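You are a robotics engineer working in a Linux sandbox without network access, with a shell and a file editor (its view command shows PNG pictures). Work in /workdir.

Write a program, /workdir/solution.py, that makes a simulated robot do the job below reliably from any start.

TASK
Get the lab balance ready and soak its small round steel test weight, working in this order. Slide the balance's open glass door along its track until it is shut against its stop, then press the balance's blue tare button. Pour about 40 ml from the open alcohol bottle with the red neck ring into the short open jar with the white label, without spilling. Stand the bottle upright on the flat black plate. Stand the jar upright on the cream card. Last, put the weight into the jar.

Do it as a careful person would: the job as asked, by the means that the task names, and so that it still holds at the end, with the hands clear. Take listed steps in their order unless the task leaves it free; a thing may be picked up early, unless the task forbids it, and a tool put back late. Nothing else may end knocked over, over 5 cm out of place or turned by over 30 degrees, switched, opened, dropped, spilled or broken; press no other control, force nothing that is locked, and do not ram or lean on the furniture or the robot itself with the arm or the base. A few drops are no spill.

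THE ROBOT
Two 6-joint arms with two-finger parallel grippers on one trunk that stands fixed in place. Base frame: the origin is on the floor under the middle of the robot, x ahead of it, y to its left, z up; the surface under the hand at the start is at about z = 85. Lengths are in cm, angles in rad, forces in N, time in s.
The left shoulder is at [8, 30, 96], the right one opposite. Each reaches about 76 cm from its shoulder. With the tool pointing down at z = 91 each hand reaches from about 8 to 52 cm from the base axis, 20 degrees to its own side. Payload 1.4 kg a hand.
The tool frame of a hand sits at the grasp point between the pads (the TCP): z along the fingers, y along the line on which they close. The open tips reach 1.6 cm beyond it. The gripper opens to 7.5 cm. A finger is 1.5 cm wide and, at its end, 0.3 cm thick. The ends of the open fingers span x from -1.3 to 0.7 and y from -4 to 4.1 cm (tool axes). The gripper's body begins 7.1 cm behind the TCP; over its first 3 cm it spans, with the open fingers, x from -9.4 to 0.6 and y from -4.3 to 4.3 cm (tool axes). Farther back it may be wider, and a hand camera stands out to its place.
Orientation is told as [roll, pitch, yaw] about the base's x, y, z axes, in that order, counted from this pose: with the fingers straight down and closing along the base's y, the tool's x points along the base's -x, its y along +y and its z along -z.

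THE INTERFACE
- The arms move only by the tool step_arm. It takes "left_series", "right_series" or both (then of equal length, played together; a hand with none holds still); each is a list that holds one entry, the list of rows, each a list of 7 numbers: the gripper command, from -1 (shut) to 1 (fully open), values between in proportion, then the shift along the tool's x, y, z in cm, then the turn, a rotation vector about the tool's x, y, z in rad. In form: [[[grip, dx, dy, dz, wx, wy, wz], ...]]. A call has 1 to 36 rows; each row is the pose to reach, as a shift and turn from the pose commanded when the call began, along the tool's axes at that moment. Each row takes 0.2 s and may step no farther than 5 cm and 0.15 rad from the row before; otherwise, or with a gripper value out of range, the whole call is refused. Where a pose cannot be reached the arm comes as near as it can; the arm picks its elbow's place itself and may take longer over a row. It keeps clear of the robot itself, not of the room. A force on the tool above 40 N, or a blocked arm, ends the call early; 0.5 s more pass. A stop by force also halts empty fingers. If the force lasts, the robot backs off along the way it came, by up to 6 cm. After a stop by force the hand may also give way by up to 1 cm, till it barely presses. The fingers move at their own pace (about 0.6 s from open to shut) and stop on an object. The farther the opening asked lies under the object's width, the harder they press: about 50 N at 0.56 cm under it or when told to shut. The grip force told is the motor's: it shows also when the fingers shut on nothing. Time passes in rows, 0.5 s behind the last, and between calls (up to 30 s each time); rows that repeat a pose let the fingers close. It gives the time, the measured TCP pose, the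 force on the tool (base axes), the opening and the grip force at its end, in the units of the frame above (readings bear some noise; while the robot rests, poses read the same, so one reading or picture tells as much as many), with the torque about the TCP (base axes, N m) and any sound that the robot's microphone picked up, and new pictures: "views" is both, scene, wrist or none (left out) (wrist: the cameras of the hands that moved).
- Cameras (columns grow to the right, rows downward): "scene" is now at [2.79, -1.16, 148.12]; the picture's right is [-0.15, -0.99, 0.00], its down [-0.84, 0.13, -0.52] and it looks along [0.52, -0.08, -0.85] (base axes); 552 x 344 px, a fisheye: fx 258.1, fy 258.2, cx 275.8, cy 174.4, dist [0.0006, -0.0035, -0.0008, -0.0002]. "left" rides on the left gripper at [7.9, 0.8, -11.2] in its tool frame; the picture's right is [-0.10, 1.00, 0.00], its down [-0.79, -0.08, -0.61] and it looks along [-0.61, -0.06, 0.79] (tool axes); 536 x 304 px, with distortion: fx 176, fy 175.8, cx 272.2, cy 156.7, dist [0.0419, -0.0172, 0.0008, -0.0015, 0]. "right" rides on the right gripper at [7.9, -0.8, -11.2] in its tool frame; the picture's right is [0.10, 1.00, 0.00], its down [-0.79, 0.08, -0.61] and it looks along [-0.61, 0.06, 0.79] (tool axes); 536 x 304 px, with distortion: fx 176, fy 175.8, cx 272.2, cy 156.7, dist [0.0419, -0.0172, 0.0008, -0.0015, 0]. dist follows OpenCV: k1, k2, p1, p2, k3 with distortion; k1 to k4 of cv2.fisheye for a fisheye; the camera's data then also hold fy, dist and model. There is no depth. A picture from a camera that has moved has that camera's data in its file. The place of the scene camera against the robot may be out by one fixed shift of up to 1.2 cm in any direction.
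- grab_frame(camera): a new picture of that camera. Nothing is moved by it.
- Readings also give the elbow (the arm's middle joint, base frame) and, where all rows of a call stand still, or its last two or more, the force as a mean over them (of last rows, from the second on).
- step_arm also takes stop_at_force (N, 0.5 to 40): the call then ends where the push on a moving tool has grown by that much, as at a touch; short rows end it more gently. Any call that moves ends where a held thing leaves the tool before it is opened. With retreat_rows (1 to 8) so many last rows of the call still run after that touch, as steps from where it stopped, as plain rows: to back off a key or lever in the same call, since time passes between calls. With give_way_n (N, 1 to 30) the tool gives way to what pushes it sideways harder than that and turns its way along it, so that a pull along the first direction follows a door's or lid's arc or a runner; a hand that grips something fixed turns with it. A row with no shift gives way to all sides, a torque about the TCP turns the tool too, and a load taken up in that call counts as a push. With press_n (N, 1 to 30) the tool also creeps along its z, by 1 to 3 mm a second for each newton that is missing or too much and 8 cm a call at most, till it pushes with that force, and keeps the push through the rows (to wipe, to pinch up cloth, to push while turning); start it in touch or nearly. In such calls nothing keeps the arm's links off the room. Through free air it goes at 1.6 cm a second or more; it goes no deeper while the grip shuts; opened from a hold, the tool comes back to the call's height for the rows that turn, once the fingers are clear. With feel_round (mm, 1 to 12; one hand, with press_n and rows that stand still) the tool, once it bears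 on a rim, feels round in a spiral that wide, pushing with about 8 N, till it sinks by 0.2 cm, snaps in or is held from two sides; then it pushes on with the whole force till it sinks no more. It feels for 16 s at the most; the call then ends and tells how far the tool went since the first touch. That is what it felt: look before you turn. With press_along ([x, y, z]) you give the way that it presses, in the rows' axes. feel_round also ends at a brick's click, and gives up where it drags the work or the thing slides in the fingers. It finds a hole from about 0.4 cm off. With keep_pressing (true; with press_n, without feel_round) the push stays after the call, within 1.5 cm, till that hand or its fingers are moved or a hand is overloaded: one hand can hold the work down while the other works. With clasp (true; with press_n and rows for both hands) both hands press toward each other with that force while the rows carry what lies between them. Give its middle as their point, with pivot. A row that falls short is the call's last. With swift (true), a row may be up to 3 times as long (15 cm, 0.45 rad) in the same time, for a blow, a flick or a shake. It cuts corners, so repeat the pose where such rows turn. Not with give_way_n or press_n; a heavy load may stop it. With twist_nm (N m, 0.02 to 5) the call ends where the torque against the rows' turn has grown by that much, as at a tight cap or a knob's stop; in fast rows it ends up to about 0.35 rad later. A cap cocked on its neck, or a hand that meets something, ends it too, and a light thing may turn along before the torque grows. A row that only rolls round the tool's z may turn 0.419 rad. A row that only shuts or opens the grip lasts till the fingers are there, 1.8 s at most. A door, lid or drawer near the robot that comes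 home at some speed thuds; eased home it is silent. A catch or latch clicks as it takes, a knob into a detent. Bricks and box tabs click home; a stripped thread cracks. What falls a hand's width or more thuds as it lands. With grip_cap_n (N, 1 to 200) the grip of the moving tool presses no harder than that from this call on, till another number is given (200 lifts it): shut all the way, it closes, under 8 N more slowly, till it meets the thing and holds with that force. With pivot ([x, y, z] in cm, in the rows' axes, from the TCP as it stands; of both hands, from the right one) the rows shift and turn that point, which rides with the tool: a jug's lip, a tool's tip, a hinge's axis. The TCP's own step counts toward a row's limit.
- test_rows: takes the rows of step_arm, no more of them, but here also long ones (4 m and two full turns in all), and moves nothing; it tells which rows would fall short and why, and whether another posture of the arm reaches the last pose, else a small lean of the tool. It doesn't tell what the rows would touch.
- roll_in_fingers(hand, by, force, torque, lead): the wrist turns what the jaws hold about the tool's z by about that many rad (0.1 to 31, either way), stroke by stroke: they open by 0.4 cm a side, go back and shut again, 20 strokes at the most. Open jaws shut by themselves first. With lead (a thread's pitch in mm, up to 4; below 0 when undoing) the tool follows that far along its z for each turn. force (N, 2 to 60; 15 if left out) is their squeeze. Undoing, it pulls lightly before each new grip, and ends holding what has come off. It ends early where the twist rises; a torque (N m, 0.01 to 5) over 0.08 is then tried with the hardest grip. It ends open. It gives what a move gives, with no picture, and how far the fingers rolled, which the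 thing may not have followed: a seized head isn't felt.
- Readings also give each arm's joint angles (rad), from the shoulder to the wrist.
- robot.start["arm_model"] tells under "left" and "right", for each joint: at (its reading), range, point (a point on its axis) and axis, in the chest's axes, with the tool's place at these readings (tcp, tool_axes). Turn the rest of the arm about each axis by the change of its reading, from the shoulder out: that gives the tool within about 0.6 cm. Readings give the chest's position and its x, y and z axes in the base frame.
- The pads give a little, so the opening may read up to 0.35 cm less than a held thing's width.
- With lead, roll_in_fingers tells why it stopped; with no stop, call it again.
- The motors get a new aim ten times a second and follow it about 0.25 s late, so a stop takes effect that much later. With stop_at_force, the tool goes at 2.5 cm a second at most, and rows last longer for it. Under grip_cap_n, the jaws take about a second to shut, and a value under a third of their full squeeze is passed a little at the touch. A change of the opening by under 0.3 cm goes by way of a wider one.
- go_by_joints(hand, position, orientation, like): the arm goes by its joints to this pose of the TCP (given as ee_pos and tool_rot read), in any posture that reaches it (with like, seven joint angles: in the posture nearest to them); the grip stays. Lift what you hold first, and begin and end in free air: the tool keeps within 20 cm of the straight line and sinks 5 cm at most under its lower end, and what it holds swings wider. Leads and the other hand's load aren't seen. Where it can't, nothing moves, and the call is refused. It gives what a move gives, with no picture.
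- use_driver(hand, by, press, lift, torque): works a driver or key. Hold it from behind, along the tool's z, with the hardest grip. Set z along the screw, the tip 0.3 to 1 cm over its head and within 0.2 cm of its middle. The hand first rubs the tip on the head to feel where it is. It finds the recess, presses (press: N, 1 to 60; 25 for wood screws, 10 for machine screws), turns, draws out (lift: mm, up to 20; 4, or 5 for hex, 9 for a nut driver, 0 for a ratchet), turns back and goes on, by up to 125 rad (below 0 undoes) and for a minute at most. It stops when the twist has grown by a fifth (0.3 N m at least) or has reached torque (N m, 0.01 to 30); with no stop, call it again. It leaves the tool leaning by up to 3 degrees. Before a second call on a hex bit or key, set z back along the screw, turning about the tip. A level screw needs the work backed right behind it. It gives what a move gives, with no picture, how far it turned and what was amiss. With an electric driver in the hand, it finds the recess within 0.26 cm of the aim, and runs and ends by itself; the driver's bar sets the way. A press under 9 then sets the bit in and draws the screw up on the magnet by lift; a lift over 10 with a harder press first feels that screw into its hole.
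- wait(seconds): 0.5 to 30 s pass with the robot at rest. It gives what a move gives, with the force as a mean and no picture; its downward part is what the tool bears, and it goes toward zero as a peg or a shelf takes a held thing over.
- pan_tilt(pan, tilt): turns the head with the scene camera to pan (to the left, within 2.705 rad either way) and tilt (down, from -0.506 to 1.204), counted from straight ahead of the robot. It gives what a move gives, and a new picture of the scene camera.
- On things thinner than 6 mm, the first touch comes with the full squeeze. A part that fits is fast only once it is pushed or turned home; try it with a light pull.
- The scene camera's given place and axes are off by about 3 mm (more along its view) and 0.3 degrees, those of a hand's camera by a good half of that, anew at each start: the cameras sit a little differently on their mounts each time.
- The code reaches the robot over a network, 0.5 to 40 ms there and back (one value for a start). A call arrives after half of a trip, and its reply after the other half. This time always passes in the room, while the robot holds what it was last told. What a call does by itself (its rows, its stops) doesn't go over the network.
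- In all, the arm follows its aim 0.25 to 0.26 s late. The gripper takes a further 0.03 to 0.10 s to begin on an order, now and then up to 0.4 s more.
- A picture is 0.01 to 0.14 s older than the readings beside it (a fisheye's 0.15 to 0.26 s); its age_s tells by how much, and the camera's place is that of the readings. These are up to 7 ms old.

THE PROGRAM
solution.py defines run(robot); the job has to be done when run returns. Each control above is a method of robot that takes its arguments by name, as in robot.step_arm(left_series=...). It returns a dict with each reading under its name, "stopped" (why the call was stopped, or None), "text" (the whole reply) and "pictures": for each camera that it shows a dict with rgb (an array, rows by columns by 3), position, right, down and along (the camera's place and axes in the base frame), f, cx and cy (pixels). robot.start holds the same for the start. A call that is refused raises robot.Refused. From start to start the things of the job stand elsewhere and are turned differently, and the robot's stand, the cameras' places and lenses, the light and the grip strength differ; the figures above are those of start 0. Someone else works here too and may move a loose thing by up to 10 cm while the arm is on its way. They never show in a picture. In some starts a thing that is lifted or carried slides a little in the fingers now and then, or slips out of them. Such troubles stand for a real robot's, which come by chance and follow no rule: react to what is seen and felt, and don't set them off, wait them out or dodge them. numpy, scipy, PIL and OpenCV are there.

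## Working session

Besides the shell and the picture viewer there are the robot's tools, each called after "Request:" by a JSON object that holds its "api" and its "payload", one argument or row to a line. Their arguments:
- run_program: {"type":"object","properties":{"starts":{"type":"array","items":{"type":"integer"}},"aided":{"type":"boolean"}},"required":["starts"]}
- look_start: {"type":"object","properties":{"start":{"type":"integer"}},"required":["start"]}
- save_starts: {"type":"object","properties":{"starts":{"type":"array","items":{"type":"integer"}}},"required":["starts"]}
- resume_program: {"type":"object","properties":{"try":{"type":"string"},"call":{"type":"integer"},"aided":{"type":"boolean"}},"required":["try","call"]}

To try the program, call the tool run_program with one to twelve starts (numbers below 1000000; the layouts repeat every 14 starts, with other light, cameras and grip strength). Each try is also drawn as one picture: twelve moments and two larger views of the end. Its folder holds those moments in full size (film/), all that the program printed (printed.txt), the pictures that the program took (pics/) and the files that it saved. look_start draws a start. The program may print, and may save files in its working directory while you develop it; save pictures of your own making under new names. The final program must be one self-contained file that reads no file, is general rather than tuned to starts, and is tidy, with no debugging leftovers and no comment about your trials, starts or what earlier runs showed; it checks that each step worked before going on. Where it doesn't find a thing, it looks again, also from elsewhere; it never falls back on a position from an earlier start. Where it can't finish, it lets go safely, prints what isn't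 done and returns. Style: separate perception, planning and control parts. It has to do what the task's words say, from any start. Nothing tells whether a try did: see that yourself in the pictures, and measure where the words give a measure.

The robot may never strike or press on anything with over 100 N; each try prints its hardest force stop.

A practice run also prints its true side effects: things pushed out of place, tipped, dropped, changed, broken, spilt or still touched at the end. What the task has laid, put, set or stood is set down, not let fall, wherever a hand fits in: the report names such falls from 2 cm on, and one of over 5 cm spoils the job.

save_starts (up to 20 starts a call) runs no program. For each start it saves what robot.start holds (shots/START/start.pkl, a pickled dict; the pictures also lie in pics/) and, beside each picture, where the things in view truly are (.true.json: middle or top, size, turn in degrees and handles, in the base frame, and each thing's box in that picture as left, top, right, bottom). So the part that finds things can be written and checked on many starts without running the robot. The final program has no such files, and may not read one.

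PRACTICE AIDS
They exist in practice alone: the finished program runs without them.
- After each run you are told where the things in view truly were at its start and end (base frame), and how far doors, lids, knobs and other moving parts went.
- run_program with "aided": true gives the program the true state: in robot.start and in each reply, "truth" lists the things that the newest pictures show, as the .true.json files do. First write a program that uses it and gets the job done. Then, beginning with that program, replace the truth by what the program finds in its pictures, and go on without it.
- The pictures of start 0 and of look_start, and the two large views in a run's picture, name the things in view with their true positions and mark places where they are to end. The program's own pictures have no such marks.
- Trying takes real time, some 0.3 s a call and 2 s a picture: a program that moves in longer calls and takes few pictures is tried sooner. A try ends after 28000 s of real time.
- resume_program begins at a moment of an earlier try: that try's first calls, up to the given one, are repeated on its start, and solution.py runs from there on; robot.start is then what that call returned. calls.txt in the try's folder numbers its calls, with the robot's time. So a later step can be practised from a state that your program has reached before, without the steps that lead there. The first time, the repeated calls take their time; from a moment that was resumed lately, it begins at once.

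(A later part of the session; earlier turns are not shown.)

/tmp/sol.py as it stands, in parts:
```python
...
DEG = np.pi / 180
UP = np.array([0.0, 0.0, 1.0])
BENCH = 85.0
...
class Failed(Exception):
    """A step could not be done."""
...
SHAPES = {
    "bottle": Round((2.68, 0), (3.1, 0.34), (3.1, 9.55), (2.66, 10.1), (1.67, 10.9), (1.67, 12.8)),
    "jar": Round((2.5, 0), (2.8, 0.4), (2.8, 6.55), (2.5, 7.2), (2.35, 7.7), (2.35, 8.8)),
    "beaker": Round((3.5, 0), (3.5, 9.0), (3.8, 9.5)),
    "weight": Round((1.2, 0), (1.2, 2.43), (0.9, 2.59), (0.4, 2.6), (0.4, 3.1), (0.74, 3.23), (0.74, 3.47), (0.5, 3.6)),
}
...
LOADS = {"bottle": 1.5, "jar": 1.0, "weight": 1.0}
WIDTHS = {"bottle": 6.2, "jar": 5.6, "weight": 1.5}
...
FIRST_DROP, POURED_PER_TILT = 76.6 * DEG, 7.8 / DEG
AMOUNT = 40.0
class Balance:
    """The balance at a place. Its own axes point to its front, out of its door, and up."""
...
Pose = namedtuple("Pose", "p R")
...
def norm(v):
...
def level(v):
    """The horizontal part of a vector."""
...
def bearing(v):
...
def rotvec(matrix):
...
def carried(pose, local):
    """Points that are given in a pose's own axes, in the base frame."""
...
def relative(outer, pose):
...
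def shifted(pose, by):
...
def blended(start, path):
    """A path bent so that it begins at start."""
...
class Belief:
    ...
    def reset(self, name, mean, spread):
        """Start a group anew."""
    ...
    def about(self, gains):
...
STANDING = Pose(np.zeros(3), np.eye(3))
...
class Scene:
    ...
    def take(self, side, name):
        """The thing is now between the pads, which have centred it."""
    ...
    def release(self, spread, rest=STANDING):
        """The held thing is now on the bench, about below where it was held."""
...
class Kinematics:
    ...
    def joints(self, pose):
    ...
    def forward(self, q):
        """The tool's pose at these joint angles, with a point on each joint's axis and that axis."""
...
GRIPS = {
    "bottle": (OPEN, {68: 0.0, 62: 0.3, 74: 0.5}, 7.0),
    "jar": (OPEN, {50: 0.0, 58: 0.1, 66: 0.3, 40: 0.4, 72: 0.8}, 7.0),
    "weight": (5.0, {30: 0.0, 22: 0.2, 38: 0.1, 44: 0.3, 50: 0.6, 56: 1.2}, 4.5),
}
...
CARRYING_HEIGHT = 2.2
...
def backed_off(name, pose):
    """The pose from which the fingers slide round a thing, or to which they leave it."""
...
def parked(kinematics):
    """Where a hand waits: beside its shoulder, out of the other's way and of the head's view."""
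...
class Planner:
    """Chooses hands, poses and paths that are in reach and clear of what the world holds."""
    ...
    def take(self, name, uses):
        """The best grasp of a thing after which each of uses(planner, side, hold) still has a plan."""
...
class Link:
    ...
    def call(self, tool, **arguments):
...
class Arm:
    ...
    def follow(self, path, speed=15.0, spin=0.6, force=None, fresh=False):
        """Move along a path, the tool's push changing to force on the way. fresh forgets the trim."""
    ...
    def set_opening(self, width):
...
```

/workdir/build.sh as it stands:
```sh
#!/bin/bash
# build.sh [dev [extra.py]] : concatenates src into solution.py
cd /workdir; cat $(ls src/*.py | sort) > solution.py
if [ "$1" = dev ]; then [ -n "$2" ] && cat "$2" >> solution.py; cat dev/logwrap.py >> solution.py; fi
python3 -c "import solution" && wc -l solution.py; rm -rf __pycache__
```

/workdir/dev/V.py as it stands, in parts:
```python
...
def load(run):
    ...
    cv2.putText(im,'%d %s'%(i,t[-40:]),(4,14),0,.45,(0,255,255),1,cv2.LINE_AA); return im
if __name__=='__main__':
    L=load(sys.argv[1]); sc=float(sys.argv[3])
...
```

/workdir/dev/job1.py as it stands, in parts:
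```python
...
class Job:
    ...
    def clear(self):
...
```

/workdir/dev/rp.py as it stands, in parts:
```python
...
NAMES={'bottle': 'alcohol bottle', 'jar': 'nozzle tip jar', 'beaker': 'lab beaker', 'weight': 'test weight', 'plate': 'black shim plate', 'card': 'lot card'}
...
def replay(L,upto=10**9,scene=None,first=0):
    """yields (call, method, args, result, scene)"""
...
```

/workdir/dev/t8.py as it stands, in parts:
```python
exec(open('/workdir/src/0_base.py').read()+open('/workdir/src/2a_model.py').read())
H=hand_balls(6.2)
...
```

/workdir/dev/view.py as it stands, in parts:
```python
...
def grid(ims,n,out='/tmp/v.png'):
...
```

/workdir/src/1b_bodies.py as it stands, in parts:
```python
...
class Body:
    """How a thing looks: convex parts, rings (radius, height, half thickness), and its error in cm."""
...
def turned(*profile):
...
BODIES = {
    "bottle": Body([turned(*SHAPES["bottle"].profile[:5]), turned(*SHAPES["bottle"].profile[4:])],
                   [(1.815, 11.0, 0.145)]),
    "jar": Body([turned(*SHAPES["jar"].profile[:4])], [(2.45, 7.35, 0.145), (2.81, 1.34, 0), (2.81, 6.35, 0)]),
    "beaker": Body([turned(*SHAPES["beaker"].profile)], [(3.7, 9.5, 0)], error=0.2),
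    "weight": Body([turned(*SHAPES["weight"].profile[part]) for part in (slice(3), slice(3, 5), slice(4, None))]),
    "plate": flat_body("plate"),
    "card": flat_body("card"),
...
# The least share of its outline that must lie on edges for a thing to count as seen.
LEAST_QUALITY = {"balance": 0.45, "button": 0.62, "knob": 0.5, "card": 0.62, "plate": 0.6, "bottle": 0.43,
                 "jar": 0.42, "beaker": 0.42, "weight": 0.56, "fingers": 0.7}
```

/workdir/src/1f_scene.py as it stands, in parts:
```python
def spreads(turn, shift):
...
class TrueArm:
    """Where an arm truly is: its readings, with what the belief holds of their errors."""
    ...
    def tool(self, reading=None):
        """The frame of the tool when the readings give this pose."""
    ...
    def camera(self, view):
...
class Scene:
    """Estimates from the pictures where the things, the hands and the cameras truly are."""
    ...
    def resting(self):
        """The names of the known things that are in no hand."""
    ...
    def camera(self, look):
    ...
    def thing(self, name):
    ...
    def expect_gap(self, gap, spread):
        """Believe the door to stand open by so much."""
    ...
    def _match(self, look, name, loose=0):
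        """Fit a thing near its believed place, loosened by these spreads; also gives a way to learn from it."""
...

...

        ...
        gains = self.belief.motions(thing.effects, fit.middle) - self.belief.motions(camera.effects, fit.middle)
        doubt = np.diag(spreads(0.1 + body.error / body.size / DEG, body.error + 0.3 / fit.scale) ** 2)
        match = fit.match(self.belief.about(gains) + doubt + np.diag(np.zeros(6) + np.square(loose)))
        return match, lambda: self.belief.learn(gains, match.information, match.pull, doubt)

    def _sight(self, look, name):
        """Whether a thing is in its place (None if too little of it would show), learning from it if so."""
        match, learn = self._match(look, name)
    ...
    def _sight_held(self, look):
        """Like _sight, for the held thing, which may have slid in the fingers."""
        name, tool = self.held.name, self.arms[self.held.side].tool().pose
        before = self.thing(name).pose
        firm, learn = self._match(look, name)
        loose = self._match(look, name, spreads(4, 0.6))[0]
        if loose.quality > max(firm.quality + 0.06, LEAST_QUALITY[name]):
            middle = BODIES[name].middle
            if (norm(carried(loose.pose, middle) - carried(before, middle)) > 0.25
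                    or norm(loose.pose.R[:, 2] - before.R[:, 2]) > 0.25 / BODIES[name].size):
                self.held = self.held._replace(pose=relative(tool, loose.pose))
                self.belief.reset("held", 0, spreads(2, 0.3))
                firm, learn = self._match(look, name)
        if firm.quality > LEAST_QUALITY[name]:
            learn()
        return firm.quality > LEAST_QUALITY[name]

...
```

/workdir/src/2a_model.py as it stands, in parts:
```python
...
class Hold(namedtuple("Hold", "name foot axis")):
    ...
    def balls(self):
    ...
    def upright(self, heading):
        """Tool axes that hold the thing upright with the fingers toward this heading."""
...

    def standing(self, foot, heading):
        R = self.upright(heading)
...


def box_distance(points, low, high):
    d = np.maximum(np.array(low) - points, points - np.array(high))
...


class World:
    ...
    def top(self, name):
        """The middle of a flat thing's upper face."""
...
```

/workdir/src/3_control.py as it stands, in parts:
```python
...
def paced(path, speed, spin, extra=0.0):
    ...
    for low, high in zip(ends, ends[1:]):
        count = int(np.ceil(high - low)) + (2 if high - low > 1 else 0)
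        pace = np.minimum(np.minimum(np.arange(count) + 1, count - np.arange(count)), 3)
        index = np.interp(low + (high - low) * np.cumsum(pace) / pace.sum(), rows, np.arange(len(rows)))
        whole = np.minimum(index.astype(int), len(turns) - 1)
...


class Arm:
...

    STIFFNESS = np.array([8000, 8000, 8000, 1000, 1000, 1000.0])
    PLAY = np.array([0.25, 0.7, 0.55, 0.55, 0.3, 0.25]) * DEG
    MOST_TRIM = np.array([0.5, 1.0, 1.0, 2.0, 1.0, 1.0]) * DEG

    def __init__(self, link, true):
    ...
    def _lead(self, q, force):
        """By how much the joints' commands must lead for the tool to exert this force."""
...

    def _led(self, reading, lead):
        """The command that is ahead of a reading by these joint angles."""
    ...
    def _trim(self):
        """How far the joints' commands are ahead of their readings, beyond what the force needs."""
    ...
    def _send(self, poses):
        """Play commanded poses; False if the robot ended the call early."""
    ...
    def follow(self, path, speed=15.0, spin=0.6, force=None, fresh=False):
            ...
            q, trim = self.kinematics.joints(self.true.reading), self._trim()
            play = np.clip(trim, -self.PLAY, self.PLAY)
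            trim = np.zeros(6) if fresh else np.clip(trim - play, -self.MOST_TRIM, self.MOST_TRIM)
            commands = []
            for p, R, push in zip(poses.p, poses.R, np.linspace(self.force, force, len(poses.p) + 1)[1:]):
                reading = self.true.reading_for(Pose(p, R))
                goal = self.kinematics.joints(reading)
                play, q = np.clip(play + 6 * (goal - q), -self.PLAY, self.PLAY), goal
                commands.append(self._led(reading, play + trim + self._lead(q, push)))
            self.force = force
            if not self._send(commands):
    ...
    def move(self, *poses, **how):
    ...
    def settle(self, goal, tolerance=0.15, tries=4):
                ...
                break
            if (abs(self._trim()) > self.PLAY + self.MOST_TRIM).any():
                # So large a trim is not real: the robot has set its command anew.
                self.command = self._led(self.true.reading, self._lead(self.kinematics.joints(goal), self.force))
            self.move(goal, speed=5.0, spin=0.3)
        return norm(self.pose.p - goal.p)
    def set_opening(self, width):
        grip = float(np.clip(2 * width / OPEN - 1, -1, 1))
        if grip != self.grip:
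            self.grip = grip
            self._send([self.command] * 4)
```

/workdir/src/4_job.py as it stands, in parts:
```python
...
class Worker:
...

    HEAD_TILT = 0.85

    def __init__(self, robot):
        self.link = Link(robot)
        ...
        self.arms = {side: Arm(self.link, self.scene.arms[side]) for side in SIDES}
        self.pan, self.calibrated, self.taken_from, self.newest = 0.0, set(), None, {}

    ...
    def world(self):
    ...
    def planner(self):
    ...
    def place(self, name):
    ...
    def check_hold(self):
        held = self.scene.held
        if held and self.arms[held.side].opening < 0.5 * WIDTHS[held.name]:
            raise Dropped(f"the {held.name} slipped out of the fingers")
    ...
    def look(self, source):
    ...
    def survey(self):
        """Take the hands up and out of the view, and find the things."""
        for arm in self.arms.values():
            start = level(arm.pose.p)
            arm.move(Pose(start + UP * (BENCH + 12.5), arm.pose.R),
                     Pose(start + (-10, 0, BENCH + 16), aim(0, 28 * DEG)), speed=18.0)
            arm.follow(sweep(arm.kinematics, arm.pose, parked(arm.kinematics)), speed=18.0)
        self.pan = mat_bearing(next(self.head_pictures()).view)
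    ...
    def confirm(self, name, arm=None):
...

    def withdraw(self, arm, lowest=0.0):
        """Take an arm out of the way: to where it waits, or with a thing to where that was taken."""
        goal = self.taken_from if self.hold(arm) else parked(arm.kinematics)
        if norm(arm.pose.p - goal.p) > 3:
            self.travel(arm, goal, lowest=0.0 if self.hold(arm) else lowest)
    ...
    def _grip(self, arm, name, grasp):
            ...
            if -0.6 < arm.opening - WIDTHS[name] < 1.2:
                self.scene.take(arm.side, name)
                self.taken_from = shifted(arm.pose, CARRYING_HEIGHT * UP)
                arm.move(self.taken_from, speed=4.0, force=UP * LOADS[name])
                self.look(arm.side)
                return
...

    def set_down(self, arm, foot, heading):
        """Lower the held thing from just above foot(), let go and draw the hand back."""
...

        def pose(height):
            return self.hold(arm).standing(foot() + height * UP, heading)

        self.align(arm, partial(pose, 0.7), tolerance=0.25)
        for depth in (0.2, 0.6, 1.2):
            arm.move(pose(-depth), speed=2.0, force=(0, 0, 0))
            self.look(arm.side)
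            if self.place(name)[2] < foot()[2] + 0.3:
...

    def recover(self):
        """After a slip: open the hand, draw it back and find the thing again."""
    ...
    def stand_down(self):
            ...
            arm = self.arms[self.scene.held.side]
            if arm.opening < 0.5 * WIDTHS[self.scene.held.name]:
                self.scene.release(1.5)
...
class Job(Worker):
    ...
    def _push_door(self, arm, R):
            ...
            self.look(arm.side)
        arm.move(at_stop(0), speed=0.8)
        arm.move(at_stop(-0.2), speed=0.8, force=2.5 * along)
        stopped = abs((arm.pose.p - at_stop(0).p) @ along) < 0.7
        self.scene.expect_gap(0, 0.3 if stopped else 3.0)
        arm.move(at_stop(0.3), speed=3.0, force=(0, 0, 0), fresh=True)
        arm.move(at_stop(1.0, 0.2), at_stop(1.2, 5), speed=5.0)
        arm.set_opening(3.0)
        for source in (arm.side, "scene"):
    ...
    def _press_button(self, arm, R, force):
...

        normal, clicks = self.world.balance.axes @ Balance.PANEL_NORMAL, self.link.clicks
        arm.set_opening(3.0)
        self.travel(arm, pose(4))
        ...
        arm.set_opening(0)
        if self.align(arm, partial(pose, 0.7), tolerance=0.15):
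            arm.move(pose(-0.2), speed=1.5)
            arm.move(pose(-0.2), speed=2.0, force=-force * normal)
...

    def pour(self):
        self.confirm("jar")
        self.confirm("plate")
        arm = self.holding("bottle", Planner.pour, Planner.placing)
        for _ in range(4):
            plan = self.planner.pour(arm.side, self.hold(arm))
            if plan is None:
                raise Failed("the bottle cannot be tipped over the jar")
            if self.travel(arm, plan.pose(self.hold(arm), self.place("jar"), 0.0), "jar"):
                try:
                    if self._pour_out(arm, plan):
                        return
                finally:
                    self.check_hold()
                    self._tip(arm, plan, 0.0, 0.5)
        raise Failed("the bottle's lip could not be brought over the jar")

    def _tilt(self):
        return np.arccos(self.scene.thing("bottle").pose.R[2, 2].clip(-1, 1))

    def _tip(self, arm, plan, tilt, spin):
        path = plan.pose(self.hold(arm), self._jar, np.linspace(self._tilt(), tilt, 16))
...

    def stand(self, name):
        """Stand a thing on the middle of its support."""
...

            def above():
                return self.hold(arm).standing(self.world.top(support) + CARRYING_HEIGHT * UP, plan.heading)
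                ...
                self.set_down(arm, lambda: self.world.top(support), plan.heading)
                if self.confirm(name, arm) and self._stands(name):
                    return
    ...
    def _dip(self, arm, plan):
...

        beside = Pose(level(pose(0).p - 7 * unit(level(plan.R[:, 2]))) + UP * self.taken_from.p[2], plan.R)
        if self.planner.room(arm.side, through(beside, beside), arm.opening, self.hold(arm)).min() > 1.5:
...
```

```bash
cd /workdir/dev; for n in bal but kno car pla bot jar wei bea fin; do echo -n "$n: "; cat ../runs/010_start0/log.txt ../runs/011_start{1,2,8}/log.txt | grep -o " $n[+!][0-9]*" | cut -c6- | sort -n | awk '{a[NR]=$1} END{print NR, a[1],a[int(NR*.03)+1],a[int(NR*.1)+1],a[int(NR*.5)],a[NR]}'; done; cat > /tmp/a.py <<'E'
import sys; sys.path.insert(0,'/workdir/dev')
from rp import *
L=ll('009_start5'); grid([L[i][1]['pictures']['scene']['rgb'][...,::-1] for i in (5,6,7,8)],2)
print([L[i][1].get('head pan, tilt') for i in (5,6,7,8)])
E
python3 /tmp/a.py
```

```text
bal: 262 66 69 74 87 95
but: 132 68 82 87 93 99
kno: 151 52 68 71 80 99
car: 204 62 76 84 96 99
pla: 165 65 78 84 89 98
bot: 217 31 52 63 73 89
jar: 213 33 40 51 62 75
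wei: 146 03 63 72 82 99
bea: 158 45 48 53 67 88
fin: 135 69 80 84 92 98
[None, [0.45, 0.85], [-0.349, 0.85], [0.049, 0.85]]
```

View /tmp/v.png

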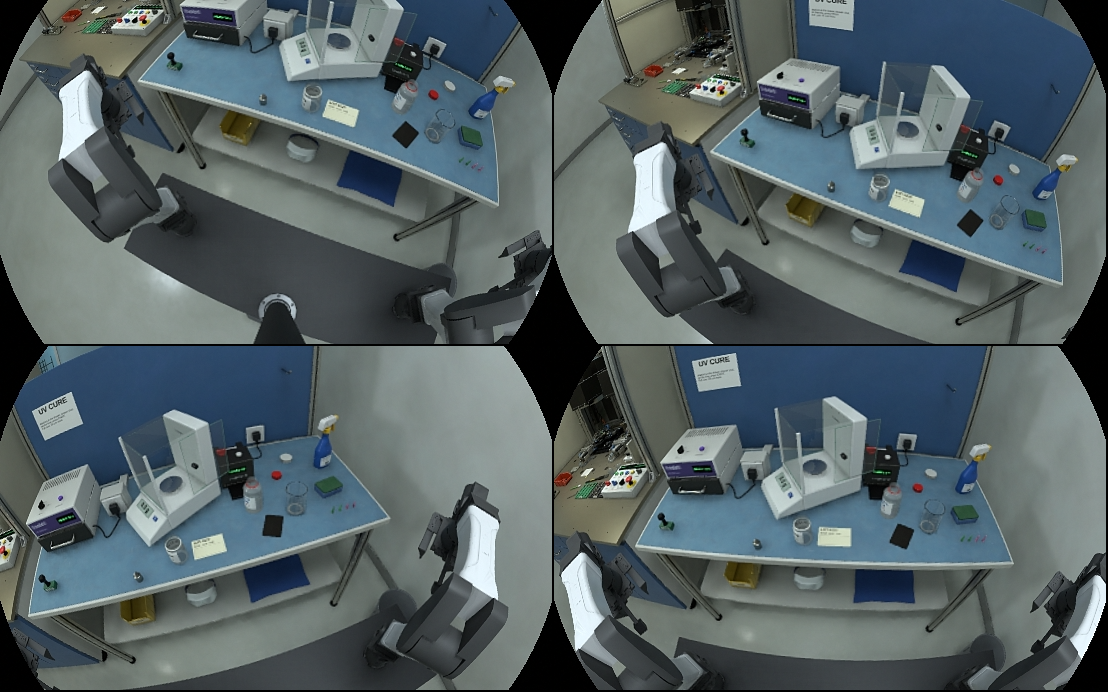

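```bash
cd /workdir; python3 - <<'E'
def sub(p,old,new):
    s=open(p).read(); assert old in s,(p,old); open(p,'w').write(s.replace(old,new))
sub('src/1b_bodies.py','{"balance": 0.45,','{"balance": 0.65,')
p='src/3_control.py'
sub(p,'''        count = int(np.ceil(high - low)) + (2 if high - low > 1 else 0)
        pace = np.minimum(np.minimum(np.arange(count) + 1, count - np.arange(count)), 3)
''','''        count = int(np.ceil(high - low)) + 2
        pace = np.r_[np.minimum(np.minimum(np.arange(count) + 1, count - np.arange(count)), 3), 0]
''')
sub(p,'''    PLAY = np.array([0.25, 0.7, 0.55, 0.55, 0.3, 0.25]) * DEG
    MOST_TRIM = np.array([0.5, 1.0, 1.0, 2.0, 1.0, 1.0]) * DEG
''','''    PLAY = np.array([0.24, 0.2, 0.3, 0.42, 0.34, 0.27]) * DEG
    MOST_TRIM = np.array([0.7, 1.2, 1.2, 2.0, 1.0, 1.0]) * DEG
''')
sub(p,'''    def _led(self, reading, lead):''','''    def _play(self, q):
        """By how much the commands must lead for the joints to move; the shoulder's friction grows with its load."""
        reach = norm(level(carried(self.kinematics.forward(q)[0], TrueArm.HAND_MIDDLE) - self.kinematics.base))
        return self.PLAY + np.eye(6)[1] * 0.019 * DEG * max(reach - self.kinematics.shoulder[0] - 22, 0)

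    def _led(self, reading, lead):''')
sub(p,'''            play = np.clip(trim, -self.PLAY, self.PLAY)
            trim = np.zeros(6) if fresh else np.clip(trim - play, -self.MOST_TRIM, self.MOST_TRIM)
''','''            most = self._play(q)
            play = np.clip(trim, -most, most)
            trim = np.clip(0 if fresh else 0.8 * (trim - play), -self.MOST_TRIM, self.MOST_TRIM)
''')
sub(p,'''                goal = self.kinematics.joints(reading)
                play, q = np.clip(play + 6 * (goal - q), -self.PLAY, self.PLAY), goal
''','''                goal = self.kinematics.joints(reading)
                most = self._play(goal)
                play, q = np.clip(play + 6 * (goal - q), -most, most), goal
''')
sub(p,'''            if (abs(self._trim()) > self.PLAY + self.MOST_TRIM).any():
                # So large a trim is not real: the robot has set its command anew.
                self.command = self._led(self.true.reading, self._lead(self.kinematics.joints(goal), self.force))
''','')
sub(p,'''        if grip != self.grip:
            self.grip = grip
''','''        if grip > self.grip and norm(rotvec(self.command.R @ self.true.reading.R.T)) > 2 * DEG:
            # A strained arm would spring when the fingers open.
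            self.force = np.zeros(3)
            self._send([self.true.reading] * 3)
        if grip != self.grip:
            self.grip = grip
''')
p='src/4_job.py'
sub(p,'''        arm.move(at_stop(0), speed=0.8)
        arm.move(at_stop(-0.2), speed=0.8, force=2.5 * along)
        stopped = abs((arm.pose.p - at_stop(0).p) @ along) < 0.7
        self.scene.expect_gap(0, 0.3 if stopped else 3.0)
        arm.move(at_stop(0.3), speed=3.0, force=(0, 0, 0), fresh=True)
        arm.move(at_stop(1.0, 0.2), at_stop(1.2, 5), speed=5.0)
''','''        arm.move(at_stop(0.8), speed=1.0)
        arm.move(at_stop(-0.2), speed=0.35)
        arm.move(at_stop(-0.2), speed=0.4, force=2.5 * along)
        short = (at_stop(0).p - arm.pose.p) @ along
        stopped = abs(short) < 0.7
        self.scene.expect_gap(0, 0.3 if stopped else 3.0)
        arm.move(at_stop(short + 0.3), speed=3.0, force=(0, 0, 0), fresh=True)
        arm.move(at_stop(short + 1.0, 0.2), at_stop(short + 1.2, 5), speed=5.0)
''')
sub(p,'''        normal, clicks = self.world.balance.axes @ Balance.PANEL_NORMAL, self.link.clicks
''','''        normal = self.world.balance.axes @ Balance.PANEL_NORMAL
''')
sub(p,'''        if self.align(arm, partial(pose, 0.7), tolerance=0.15):
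''','''        aligned, clicks = self.align(arm, partial(pose, 0.9), tolerance=0.17), self.link.clicks
        if aligned:
''')
sub('src/1f_scene.py','''        loose = self._match(look, name, spreads(4, 0.6))[0]
''','''        loose = self._match(look, name, spreads(4, 0.5) + np.eye(6)[5] * 0.25 * BODIES[name].size)[0]
''')
E
cat > dev/r2.py <<'E'
# replay runs; errors of the held thing against the truth
from rp import *
from multiprocessing import Pool
np.set_printoptions(precision=2,suppress=True,linewidth=200,floatmode='fixed',sign=' ')
def one(run):
    L=load(run); rows=[]; Q={}
    old=Scene._match
    def m(self,look,name,loose=0):
        r=old(self,look,name,loose); Q.setdefault(name,[]).append(round(r[0].quality*100)); return r
    Scene._match=m
    for i,name,a,res,sc in replay(L):
        if name=='observe' and sc.held and a[0].source==sc.held.side:
            T={t['name']:t for t in L[i][1].get('truth',[])}; n=sc.held.name; t=T.get(NAMES[n])
            if t:
                pose=sc.thing(n).pose; e=carried(pose,UP*SHAPES[n].height/2)-t['centre']
                ref=[sc.thing(k).pose.p[:2]-T[NAMES[k]]['centre'][:2] for k in sc.resting() if a[0].seen.get(k) and NAMES.get(k) in T and k!='beaker']
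                if ref: e[:2]-=np.median(ref,0)
                rows.append((i,n,e@sc.arms[sc.held.side].tool().pose.R,np.arccos(min(pose.R[2,2],1))/DEG-t['tilt'],t['tilt'],Q.get(n),a[0].seen[n]))
        Q.clear()
    Scene._match=old
    return run,rows
if __name__=='__main__':
  verbose='-v' in sys.argv
  with Pool(2) as P:
    for run,rows in P.imap(one,[r for r in sys.argv[1:] if r!='-v']):
        for n in ('bottle','jar','weight'):
            R=[r for r in rows if r[1]==n]
            if not R: continue
            E=np.array([r[2] for r in R]); print(run,n[:3],len(R),'err(tool)',E.mean(0),'max',norm(E).max().round(2),'tilt',np.array([np.mean([r[3] for r in R if r[4]>70] or [0]),np.abs([r[3] for r in R]).max()]),'unseen',sum(not r[6] for r in R),'moves',sum(len(r[5])>2 for r in R))
            for r in R:
                if verbose or len(r[5])>2: print('    ',r[0],r[2],r[5])
E
cd dev; time python3 r2.py 011_start1 011_start2 011_start4 011_start8 011_start12 011_start13
```

```text
011_start1 bot 19 err(tool) [-0.04 -0.06 -0.14] max 0.34 tilt [ 0.46  0.88] unseen 0 moves 1
     126 [ 0.04 -0.09 -0.25] [69, 82, 83]
011_start1 jar 8 err(tool) [-0.01 -0.14  0.30] max 0.47 tilt [ 0.00  6.12] unseen 0 moves 1
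     220 [ 0.03 -0.24  0.13] [29, 54, 55]
011_start1 wei 9 err(tool) [-0.20 -0.01  0.41] max 0.55 tilt [ 0.00  1.09] unseen 2 moves 1
     266 [-0.20  0.10  0.23] [80, 92, 97]
011_start2 bot 16 err(tool) [-0.09 -0.02 -0.18] max 0.5 tilt [ 0.31  0.66] unseen 0 moves 0
011_start2 jar 5 err(tool) [ 0.01  0.01  0.14] max 0.22 tilt [ 0.00  0.92] unseen 0 moves 0
011_start2 wei 10 err(tool) [-0.19 -0.02  0.42] max 0.66 tilt [ 0.00  1.83] unseen 1 moves 1
     183 [-0.31 -0.02  0.45] [79, 86, 89]
011_start8 bot 15 err(tool) [-0.07  0.25 -0.10] max 0.57 tilt [ 0.52  0.70] unseen 0 moves 0
011_start8 jar 4 err(tool) [-0.03  0.02  0.19] max 0.25 tilt [ 0.00  0.48] unseen 0 moves 0
011_start8 wei 13 err(tool) [-0.25  0.03  0.41] max 0.87 tilt [ 0.00  0.60] unseen 3 moves 1
     198 [-0.60  0.23  0.58] [60, 90, 91]
011_start13 bot 15 err(tool) [-0.02  0.02 -0.11] max 0.32 tilt [ 0.13  0.68] unseen 0 moves 0
011_start13 jar 5 err(tool) [-0.68 -0.29  0.86] max 1.24 tilt [ 0.00  0.85] unseen 0 moves 1
     162 [-0.72 -0.35  0.79] [52, 60, 60]
011_start13 wei 11 err(tool) [-0.18  0.04  0.46] max 0.75 tilt [ 0.00  3.36] unseen 0 moves 2
     225 [ 0.41  0.11 -0.32] [68, 75, 68]
     227 [-0.15  0.01  0.41] [67, 78, 88]
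real	3m37.975s
user	5m0.065s
sys	1m41.096s
```

```bash
cd /workdir; python3 - <<'E'
def sub(p,old,new):
    s=open(p).read(); assert old in s,(p,old); open(p,'w').write(s.replace(old,new))
p='src/1f_scene.py'
s=open(p).read()
old=s[s.index("        name, tool = self.held.name, self.arms[self.held.side].tool().pose\n"):s.index("        if firm.quality > LEAST_QUALITY[name]:\n            learn()")]
new='''        name, tool = self.held.name, self.arms[self.held.side].tool().pose
        before, body = self.thing(name).pose, BODIES[name]
        firm, learn = self._match(look, name)
        downward = np.r_[spreads(4, 0.1)[:5], 0.4 + 0.25 * body.size]
        for slide, margin in ((downward, 0.07), (spreads(7, 0.7), 0.15)):
            loose = self._match(look, name, slide)[0] if firm.quality < 0.92 - margin else firm
            if loose.quality > max(firm.quality + margin, LEAST_QUALITY[name]) and (
                    norm(carried(loose.pose, body.middle) - carried(before, body.middle)) > 0.25
                    or norm(loose.pose.R[:, 2] - before.R[:, 2]) > 0.25 / body.size):
                self.held = self.held._replace(pose=relative(tool, loose.pose))
                self.belief.reset("held", 0, spreads(2, 0.2))
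                firm, learn = self._match(look, name)
'''
sub(p,old,new)
sub(p,'''body.error + 0.3 / fit.scale) ** 2)
        match = fit.match(self.belief.about(gains) + doubt + np.diag(np.zeros(6) + np.square(loose)))
''','''body.error + 0.3 / fit.scale) ** 2)
        match = fit.match(self.belief.about(gains) + doubt + np.diag(np.zeros(6) + np.square(loose)))
        if name in SHAPES:
            # The edges of glass and of bright steel tell little of a thing's size, and so of its range.
            doubt[3:, 3:] += 0.025 ** 2 * np.outer(fit.middle - camera.pose.p, fit.middle - camera.pose.p)
''')
sub('src/1b_bodies.py','''    "weight": Body([turned(*SHAPES["weight"].profile[part]) for part in (slice(3), slice(3, 5), slice(4, None))]),
''','''    "weight": Body([turned(*SHAPES["weight"].profile[part] - (0.035, 0))
                    for part in (slice(3), slice(3, 5), slice(4, None))]),
''')
E
cd dev; sed -i 's/sum(len(r\[5\])>2 for r in R)/sum(r[7] for r in R)/; s/if verbose or len(r\[5\])>2/if verbose or r[7]/; s/a\[0\].seen\[n\]))/a[0].seen[n],last is not None and sc.held.pose is not last))/' r2.py; python3 - <<'E'
s=open('r2.py').read()
s=s.replace("        Q.clear()\n","        Q.clear(); last=sc.held and sc.held.pose\n")
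open('r2.py','w').write(s)
E
export MALLOC_TRIM_THRESHOLD_=1000000000 MALLOC_MMAP_THRESHOLD_=1000000000; time python3 r2.py 011_start1 011_start2 011_start8 011_start13
```

```text
011_start1 bot 19 err(tool) [-0.10 -0.03 -0.05] max 0.37 tilt [ 0.49  1.58] unseen 0 moves 1
     135 [ 0.00 -0.09 -0.14] [72, 85, 85]
011_start1 jar 8 err(tool) [-0.01 -0.06  0.30] max 0.48 tilt [ 0.00  5.95] unseen 0 moves 2
     220 [-0.04 -0.07 -0.05] [28, 48, 49, 55]
     225 [ 0.06 -0.02  0.13] [47, 56, 57, 59]
011_start1 wei 9 err(tool) [ 0.04  0.01 -0.01] max 0.15 tilt [ 0.00  0.60] unseen 1 moves 0
011_start2 bot 16 err(tool) [-0.10 -0.03 -0.14] max 0.5 tilt [ 0.32  0.67] unseen 0 moves 0
011_start2 jar 5 err(tool) [ 0.05  0.02  0.10] max 0.19 tilt [ 0.00  0.91] unseen 0 moves 0
011_start2 wei 10 err(tool) [-0.02 -0.01  0.04] max 0.13 tilt [ 0.00  0.93] unseen 1 moves 0
011_start8 bot 15 err(tool) [-0.13  0.25 -0.01] max 0.58 tilt [ 0.51  0.69] unseen 0 moves 0
011_start8 jar 4 err(tool) [ 0.01  0.02  0.13] max 0.18 tilt [ 0.00  0.48] unseen 0 moves 0
011_start8 wei 13 err(tool) [-0.08  0.05  0.06] max 0.53 tilt [ 0.00  2.81] unseen 2 moves 1
     198 [-0.41  0.25  0.22] [66, 84, 85]
011_start13 bot 15 err(tool) [-0.05  0.02 -0.07] max 0.36 tilt [ 0.11  0.71] unseen 0 moves 0
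011_start13 jar 5 err(tool) [-0.06 -0.03  0.24] max 0.32 tilt [ 0.00  0.48] unseen 0 moves 0
011_start13 wei 11 err(tool) [ 0.05  0.01  0.01] max 0.31 tilt [ 0.00  0.52] unseen 0 moves 0
real	2m22.619s
user	4m16.179s
sys	0m4.375s
```

```bash
cd /workdir; python3 - <<'E'
def sub(p,old,new):
    s=open(p).read(); assert old in s,(p,old); open(p,'w').write(s.replace(old,new))
def span(p,a,b):
    s=open(p).read(); i=s.index(a); return s[i:s.index(b,i)]
p='src/2a_model.py'
sub(p,span(p,"    def standing(self, foot, heading):","def box_distance"),'''    def over(self, spot, R):
        """The pose with these tool axes that has the thing's middle over a spot and its lowest point level with it."""
        middle = R @ (self.foot + self.axis * SHAPES[self.name].height / 2)
        return Pose(spot - level(middle) - UP * (self.balls()[:, :3] @ R[2]).min(), R)

    def standing(self, foot, heading):
        return self.over(foot, self.upright(heading))


''')
p='src/4_job.py'
sub(p,'''    HEAD_TILT = 0.85
''','''    HEAD_TILT = 0.85
    EMPTY = 0.3
''')
sub(p,"self.pan, self.calibrated, self.taken_from, self.newest = 0.0, set(), None, {}","self.pan, self.calibrated, self.origin, self.newest = 0.0, set(), None, {}")
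sub(p,"if held and self.arms[held.side].opening < 0.5 * WIDTHS[held.name]:","if held and self.arms[held.side].opening < self.EMPTY:")
sub(p,'''        goal = self.taken_from if self.hold(arm) else parked(arm.kinematics)
''','''        goal = self._over_origin(arm, CARRYING_HEIGHT) if self.hold(arm) else parked(arm.kinematics)
''')
sub(p,'''    def withdraw(self, arm, lowest=0.0):''','''    def _over_origin(self, arm, height):
        """The pose that has the held thing so high over the spot from which it was taken."""
        hold, (spot, R) = self.hold(arm), self.origin
        return hold.over(spot + height * UP, R if hold.name == "weight" else hold.upright(bearing(R[:, 2])))

    def withdraw(self, arm, lowest=0.0):''')
sub(p,'''                self.scene.take(arm.side, name)
                self.taken_from = shifted(arm.pose, CARRYING_HEIGHT * UP)
                arm.move(self.taken_from, speed=4.0, force=UP * LOADS[name])
''','''                self.origin = Pose(level(self.place(name)) + BENCH * UP, arm.pose.R)
                self.scene.take(arm.side, name)
                arm.move(shifted(arm.pose, CARRYING_HEIGHT * UP), speed=4.0, force=UP * LOADS[name])
''')
sub(p,span(p,"    def set_down(self, arm, foot, heading):","    def recover(self):"),'''    def set_down(self, arm, pose):
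        """Lower the held thing, which pose(height) has so high over its place; let go and draw the hand back."""
        name = self.scene.held.name
        self.align(arm, partial(pose, 0.7), tolerance=0.25)
        for depth in (0.2, 0.6, 1.2):
            arm.move(pose(-depth), speed=2.0, force=(0, 0, 0))
            self.look(arm.side)
            if arm.pose.p[2] < pose(0.3).p[2]:
                break
        self.scene.release(0.25, shifted(STANDING, UP * (carried(pose(0), self.hold(arm).foot)[2] - BENCH)))
        arm.move(arm.pose, fresh=True)
        arm.set_opening(GRIPS[name][0])
        arm.move(backed_off(name, shifted(arm.pose, 0.2 * UP)), speed=5.0)

    def put_back(self, arm):
        self.withdraw(arm)
        self.set_down(arm, partial(self._over_origin, arm))

''')
sub(p,span(p,"            if arm.opening < 0.5 * WIDTHS[self.scene.held.name]:","        for arm in self.arms.values():\n            self.withdraw(arm)\n\n\nclass Job"),'''            if arm.opening < self.EMPTY:
                self.scene.release(1.5)
            else:
                self.put_back(arm)
''')
sub(p,span(p,"    def pour(self):","    def _tilt(self):"),'''    def pour(self):
        self.confirm("jar")
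        self.confirm("plate")
        for _ in range(6):
            arm = self.holding("bottle", Planner.pour, Planner.placing)
            plan = self._holds_well(arm) and self.planner.pour(arm.side, self.hold(arm))
            if not plan:
                self.put_back(arm)
            elif self.travel(arm, plan.pose(self.hold(arm), self.place("jar"), 0.0), "jar"):
                poured, jar = self._pour_out(arm, plan)
                self._tip(arm, plan, jar, 0.0, 0.5)
                if poured:
                    return
        raise Failed("the bottle's lip could not be brought over the jar")

    def _holds_well(self, arm):
        """Whether the fingers still have the bottle by its belly."""
        hold = self.hold(arm)
        return arm.opening > WIDTHS["bottle"] - 0.6 and -hold.foot @ hold.axis < 8.6

''')
sub(p,span(p,"    def _tip(self, arm, plan, tilt, spin):","    def stand(self, name):"),'''    def _tip(self, arm, plan, jar, tilt, spin):
        path = plan.pose(self.hold(arm), jar, np.linspace(self._tilt(), tilt, 16))
        arm.follow(blended(arm.pose, path), 6.0, spin)

    def _pour_out(self, arm, plan):
        """Tip the bottle until it can keep no more than is to stay in it. Tells whether it did, and over what place."""
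        def pose(tilt):
            return plan.pose(self.hold(arm), self.place("jar"), tilt)

        for tilt, tolerance in ((0, 0.8), (35, 0.6), (55, 0.35), (71, 0.2)):
            jar = self.place("jar")
            self._tip(arm, plan, jar, tilt * DEG, 0.35)
            if not (self.align(arm, partial(pose, tilt * DEG), "jar", tolerance) and self._holds_well(arm)):
                return False, jar
        goal = FIRST_DROP + AMOUNT / POURED_PER_TILT
        for _ in range(6):
            self._tip(arm, plan, self.place("jar"), min(goal, max(self._tilt() + 3 * DEG, FIRST_DROP + 2 * DEG)), 0.05)
            self.look(arm.side)
            if self._tilt() > goal - 0.3 * DEG:
                self.link.call("wait", seconds=4.0)
                self.look(arm.side)
                if self._tilt() > goal - 0.5 * DEG:
                    break
        poured = (self._tilt() - FIRST_DROP) * POURED_PER_TILT
        if abs(poured - AMOUNT) > 10:
            print(f"About {poured:.0f} ml were poured, not {AMOUNT:.0f}.")
        return True, self.place("jar")

''')
sub(p,span(p,"            def above():","                if self.confirm(name, arm) and self._stands(name):"),'''            def pose(height):
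                return self.hold(arm).standing(self.world.top(support) + height * UP, plan.heading)

            above = partial(pose, CARRYING_HEIGHT)
            if self.travel(arm, above(), support) and self.align(arm, above, support, 0.4):
                self.set_down(arm, pose)
''')
sub(p,"UP * self.taken_from.p[2], plan.R)","UP * self._over_origin(arm, CARRYING_HEIGHT).p[2], plan.R)")
E
sed -n '/def _dip/,/return inside/p' src/4_job.py | head -8; ./build.sh dev
```

```text
    def _dip(self, arm, plan):
        def pose(share):
            return between(*plan.poses(self.hold(arm), arm.opening, self.place("jar")), share)

        beside = Pose(level(pose(0).p - 7 * unit(level(plan.R[:, 2]))) + UP * self._over_origin(arm, CARRYING_HEIGHT).p[2], plan.R)
        if self.planner.room(arm.side, through(beside, beside), arm.opening, self.hold(arm)).min() > 1.5:
            if not (self.travel(arm, beside, "jar") and self.confirm("jar", arm)):
                return False
2223 solution.py
```

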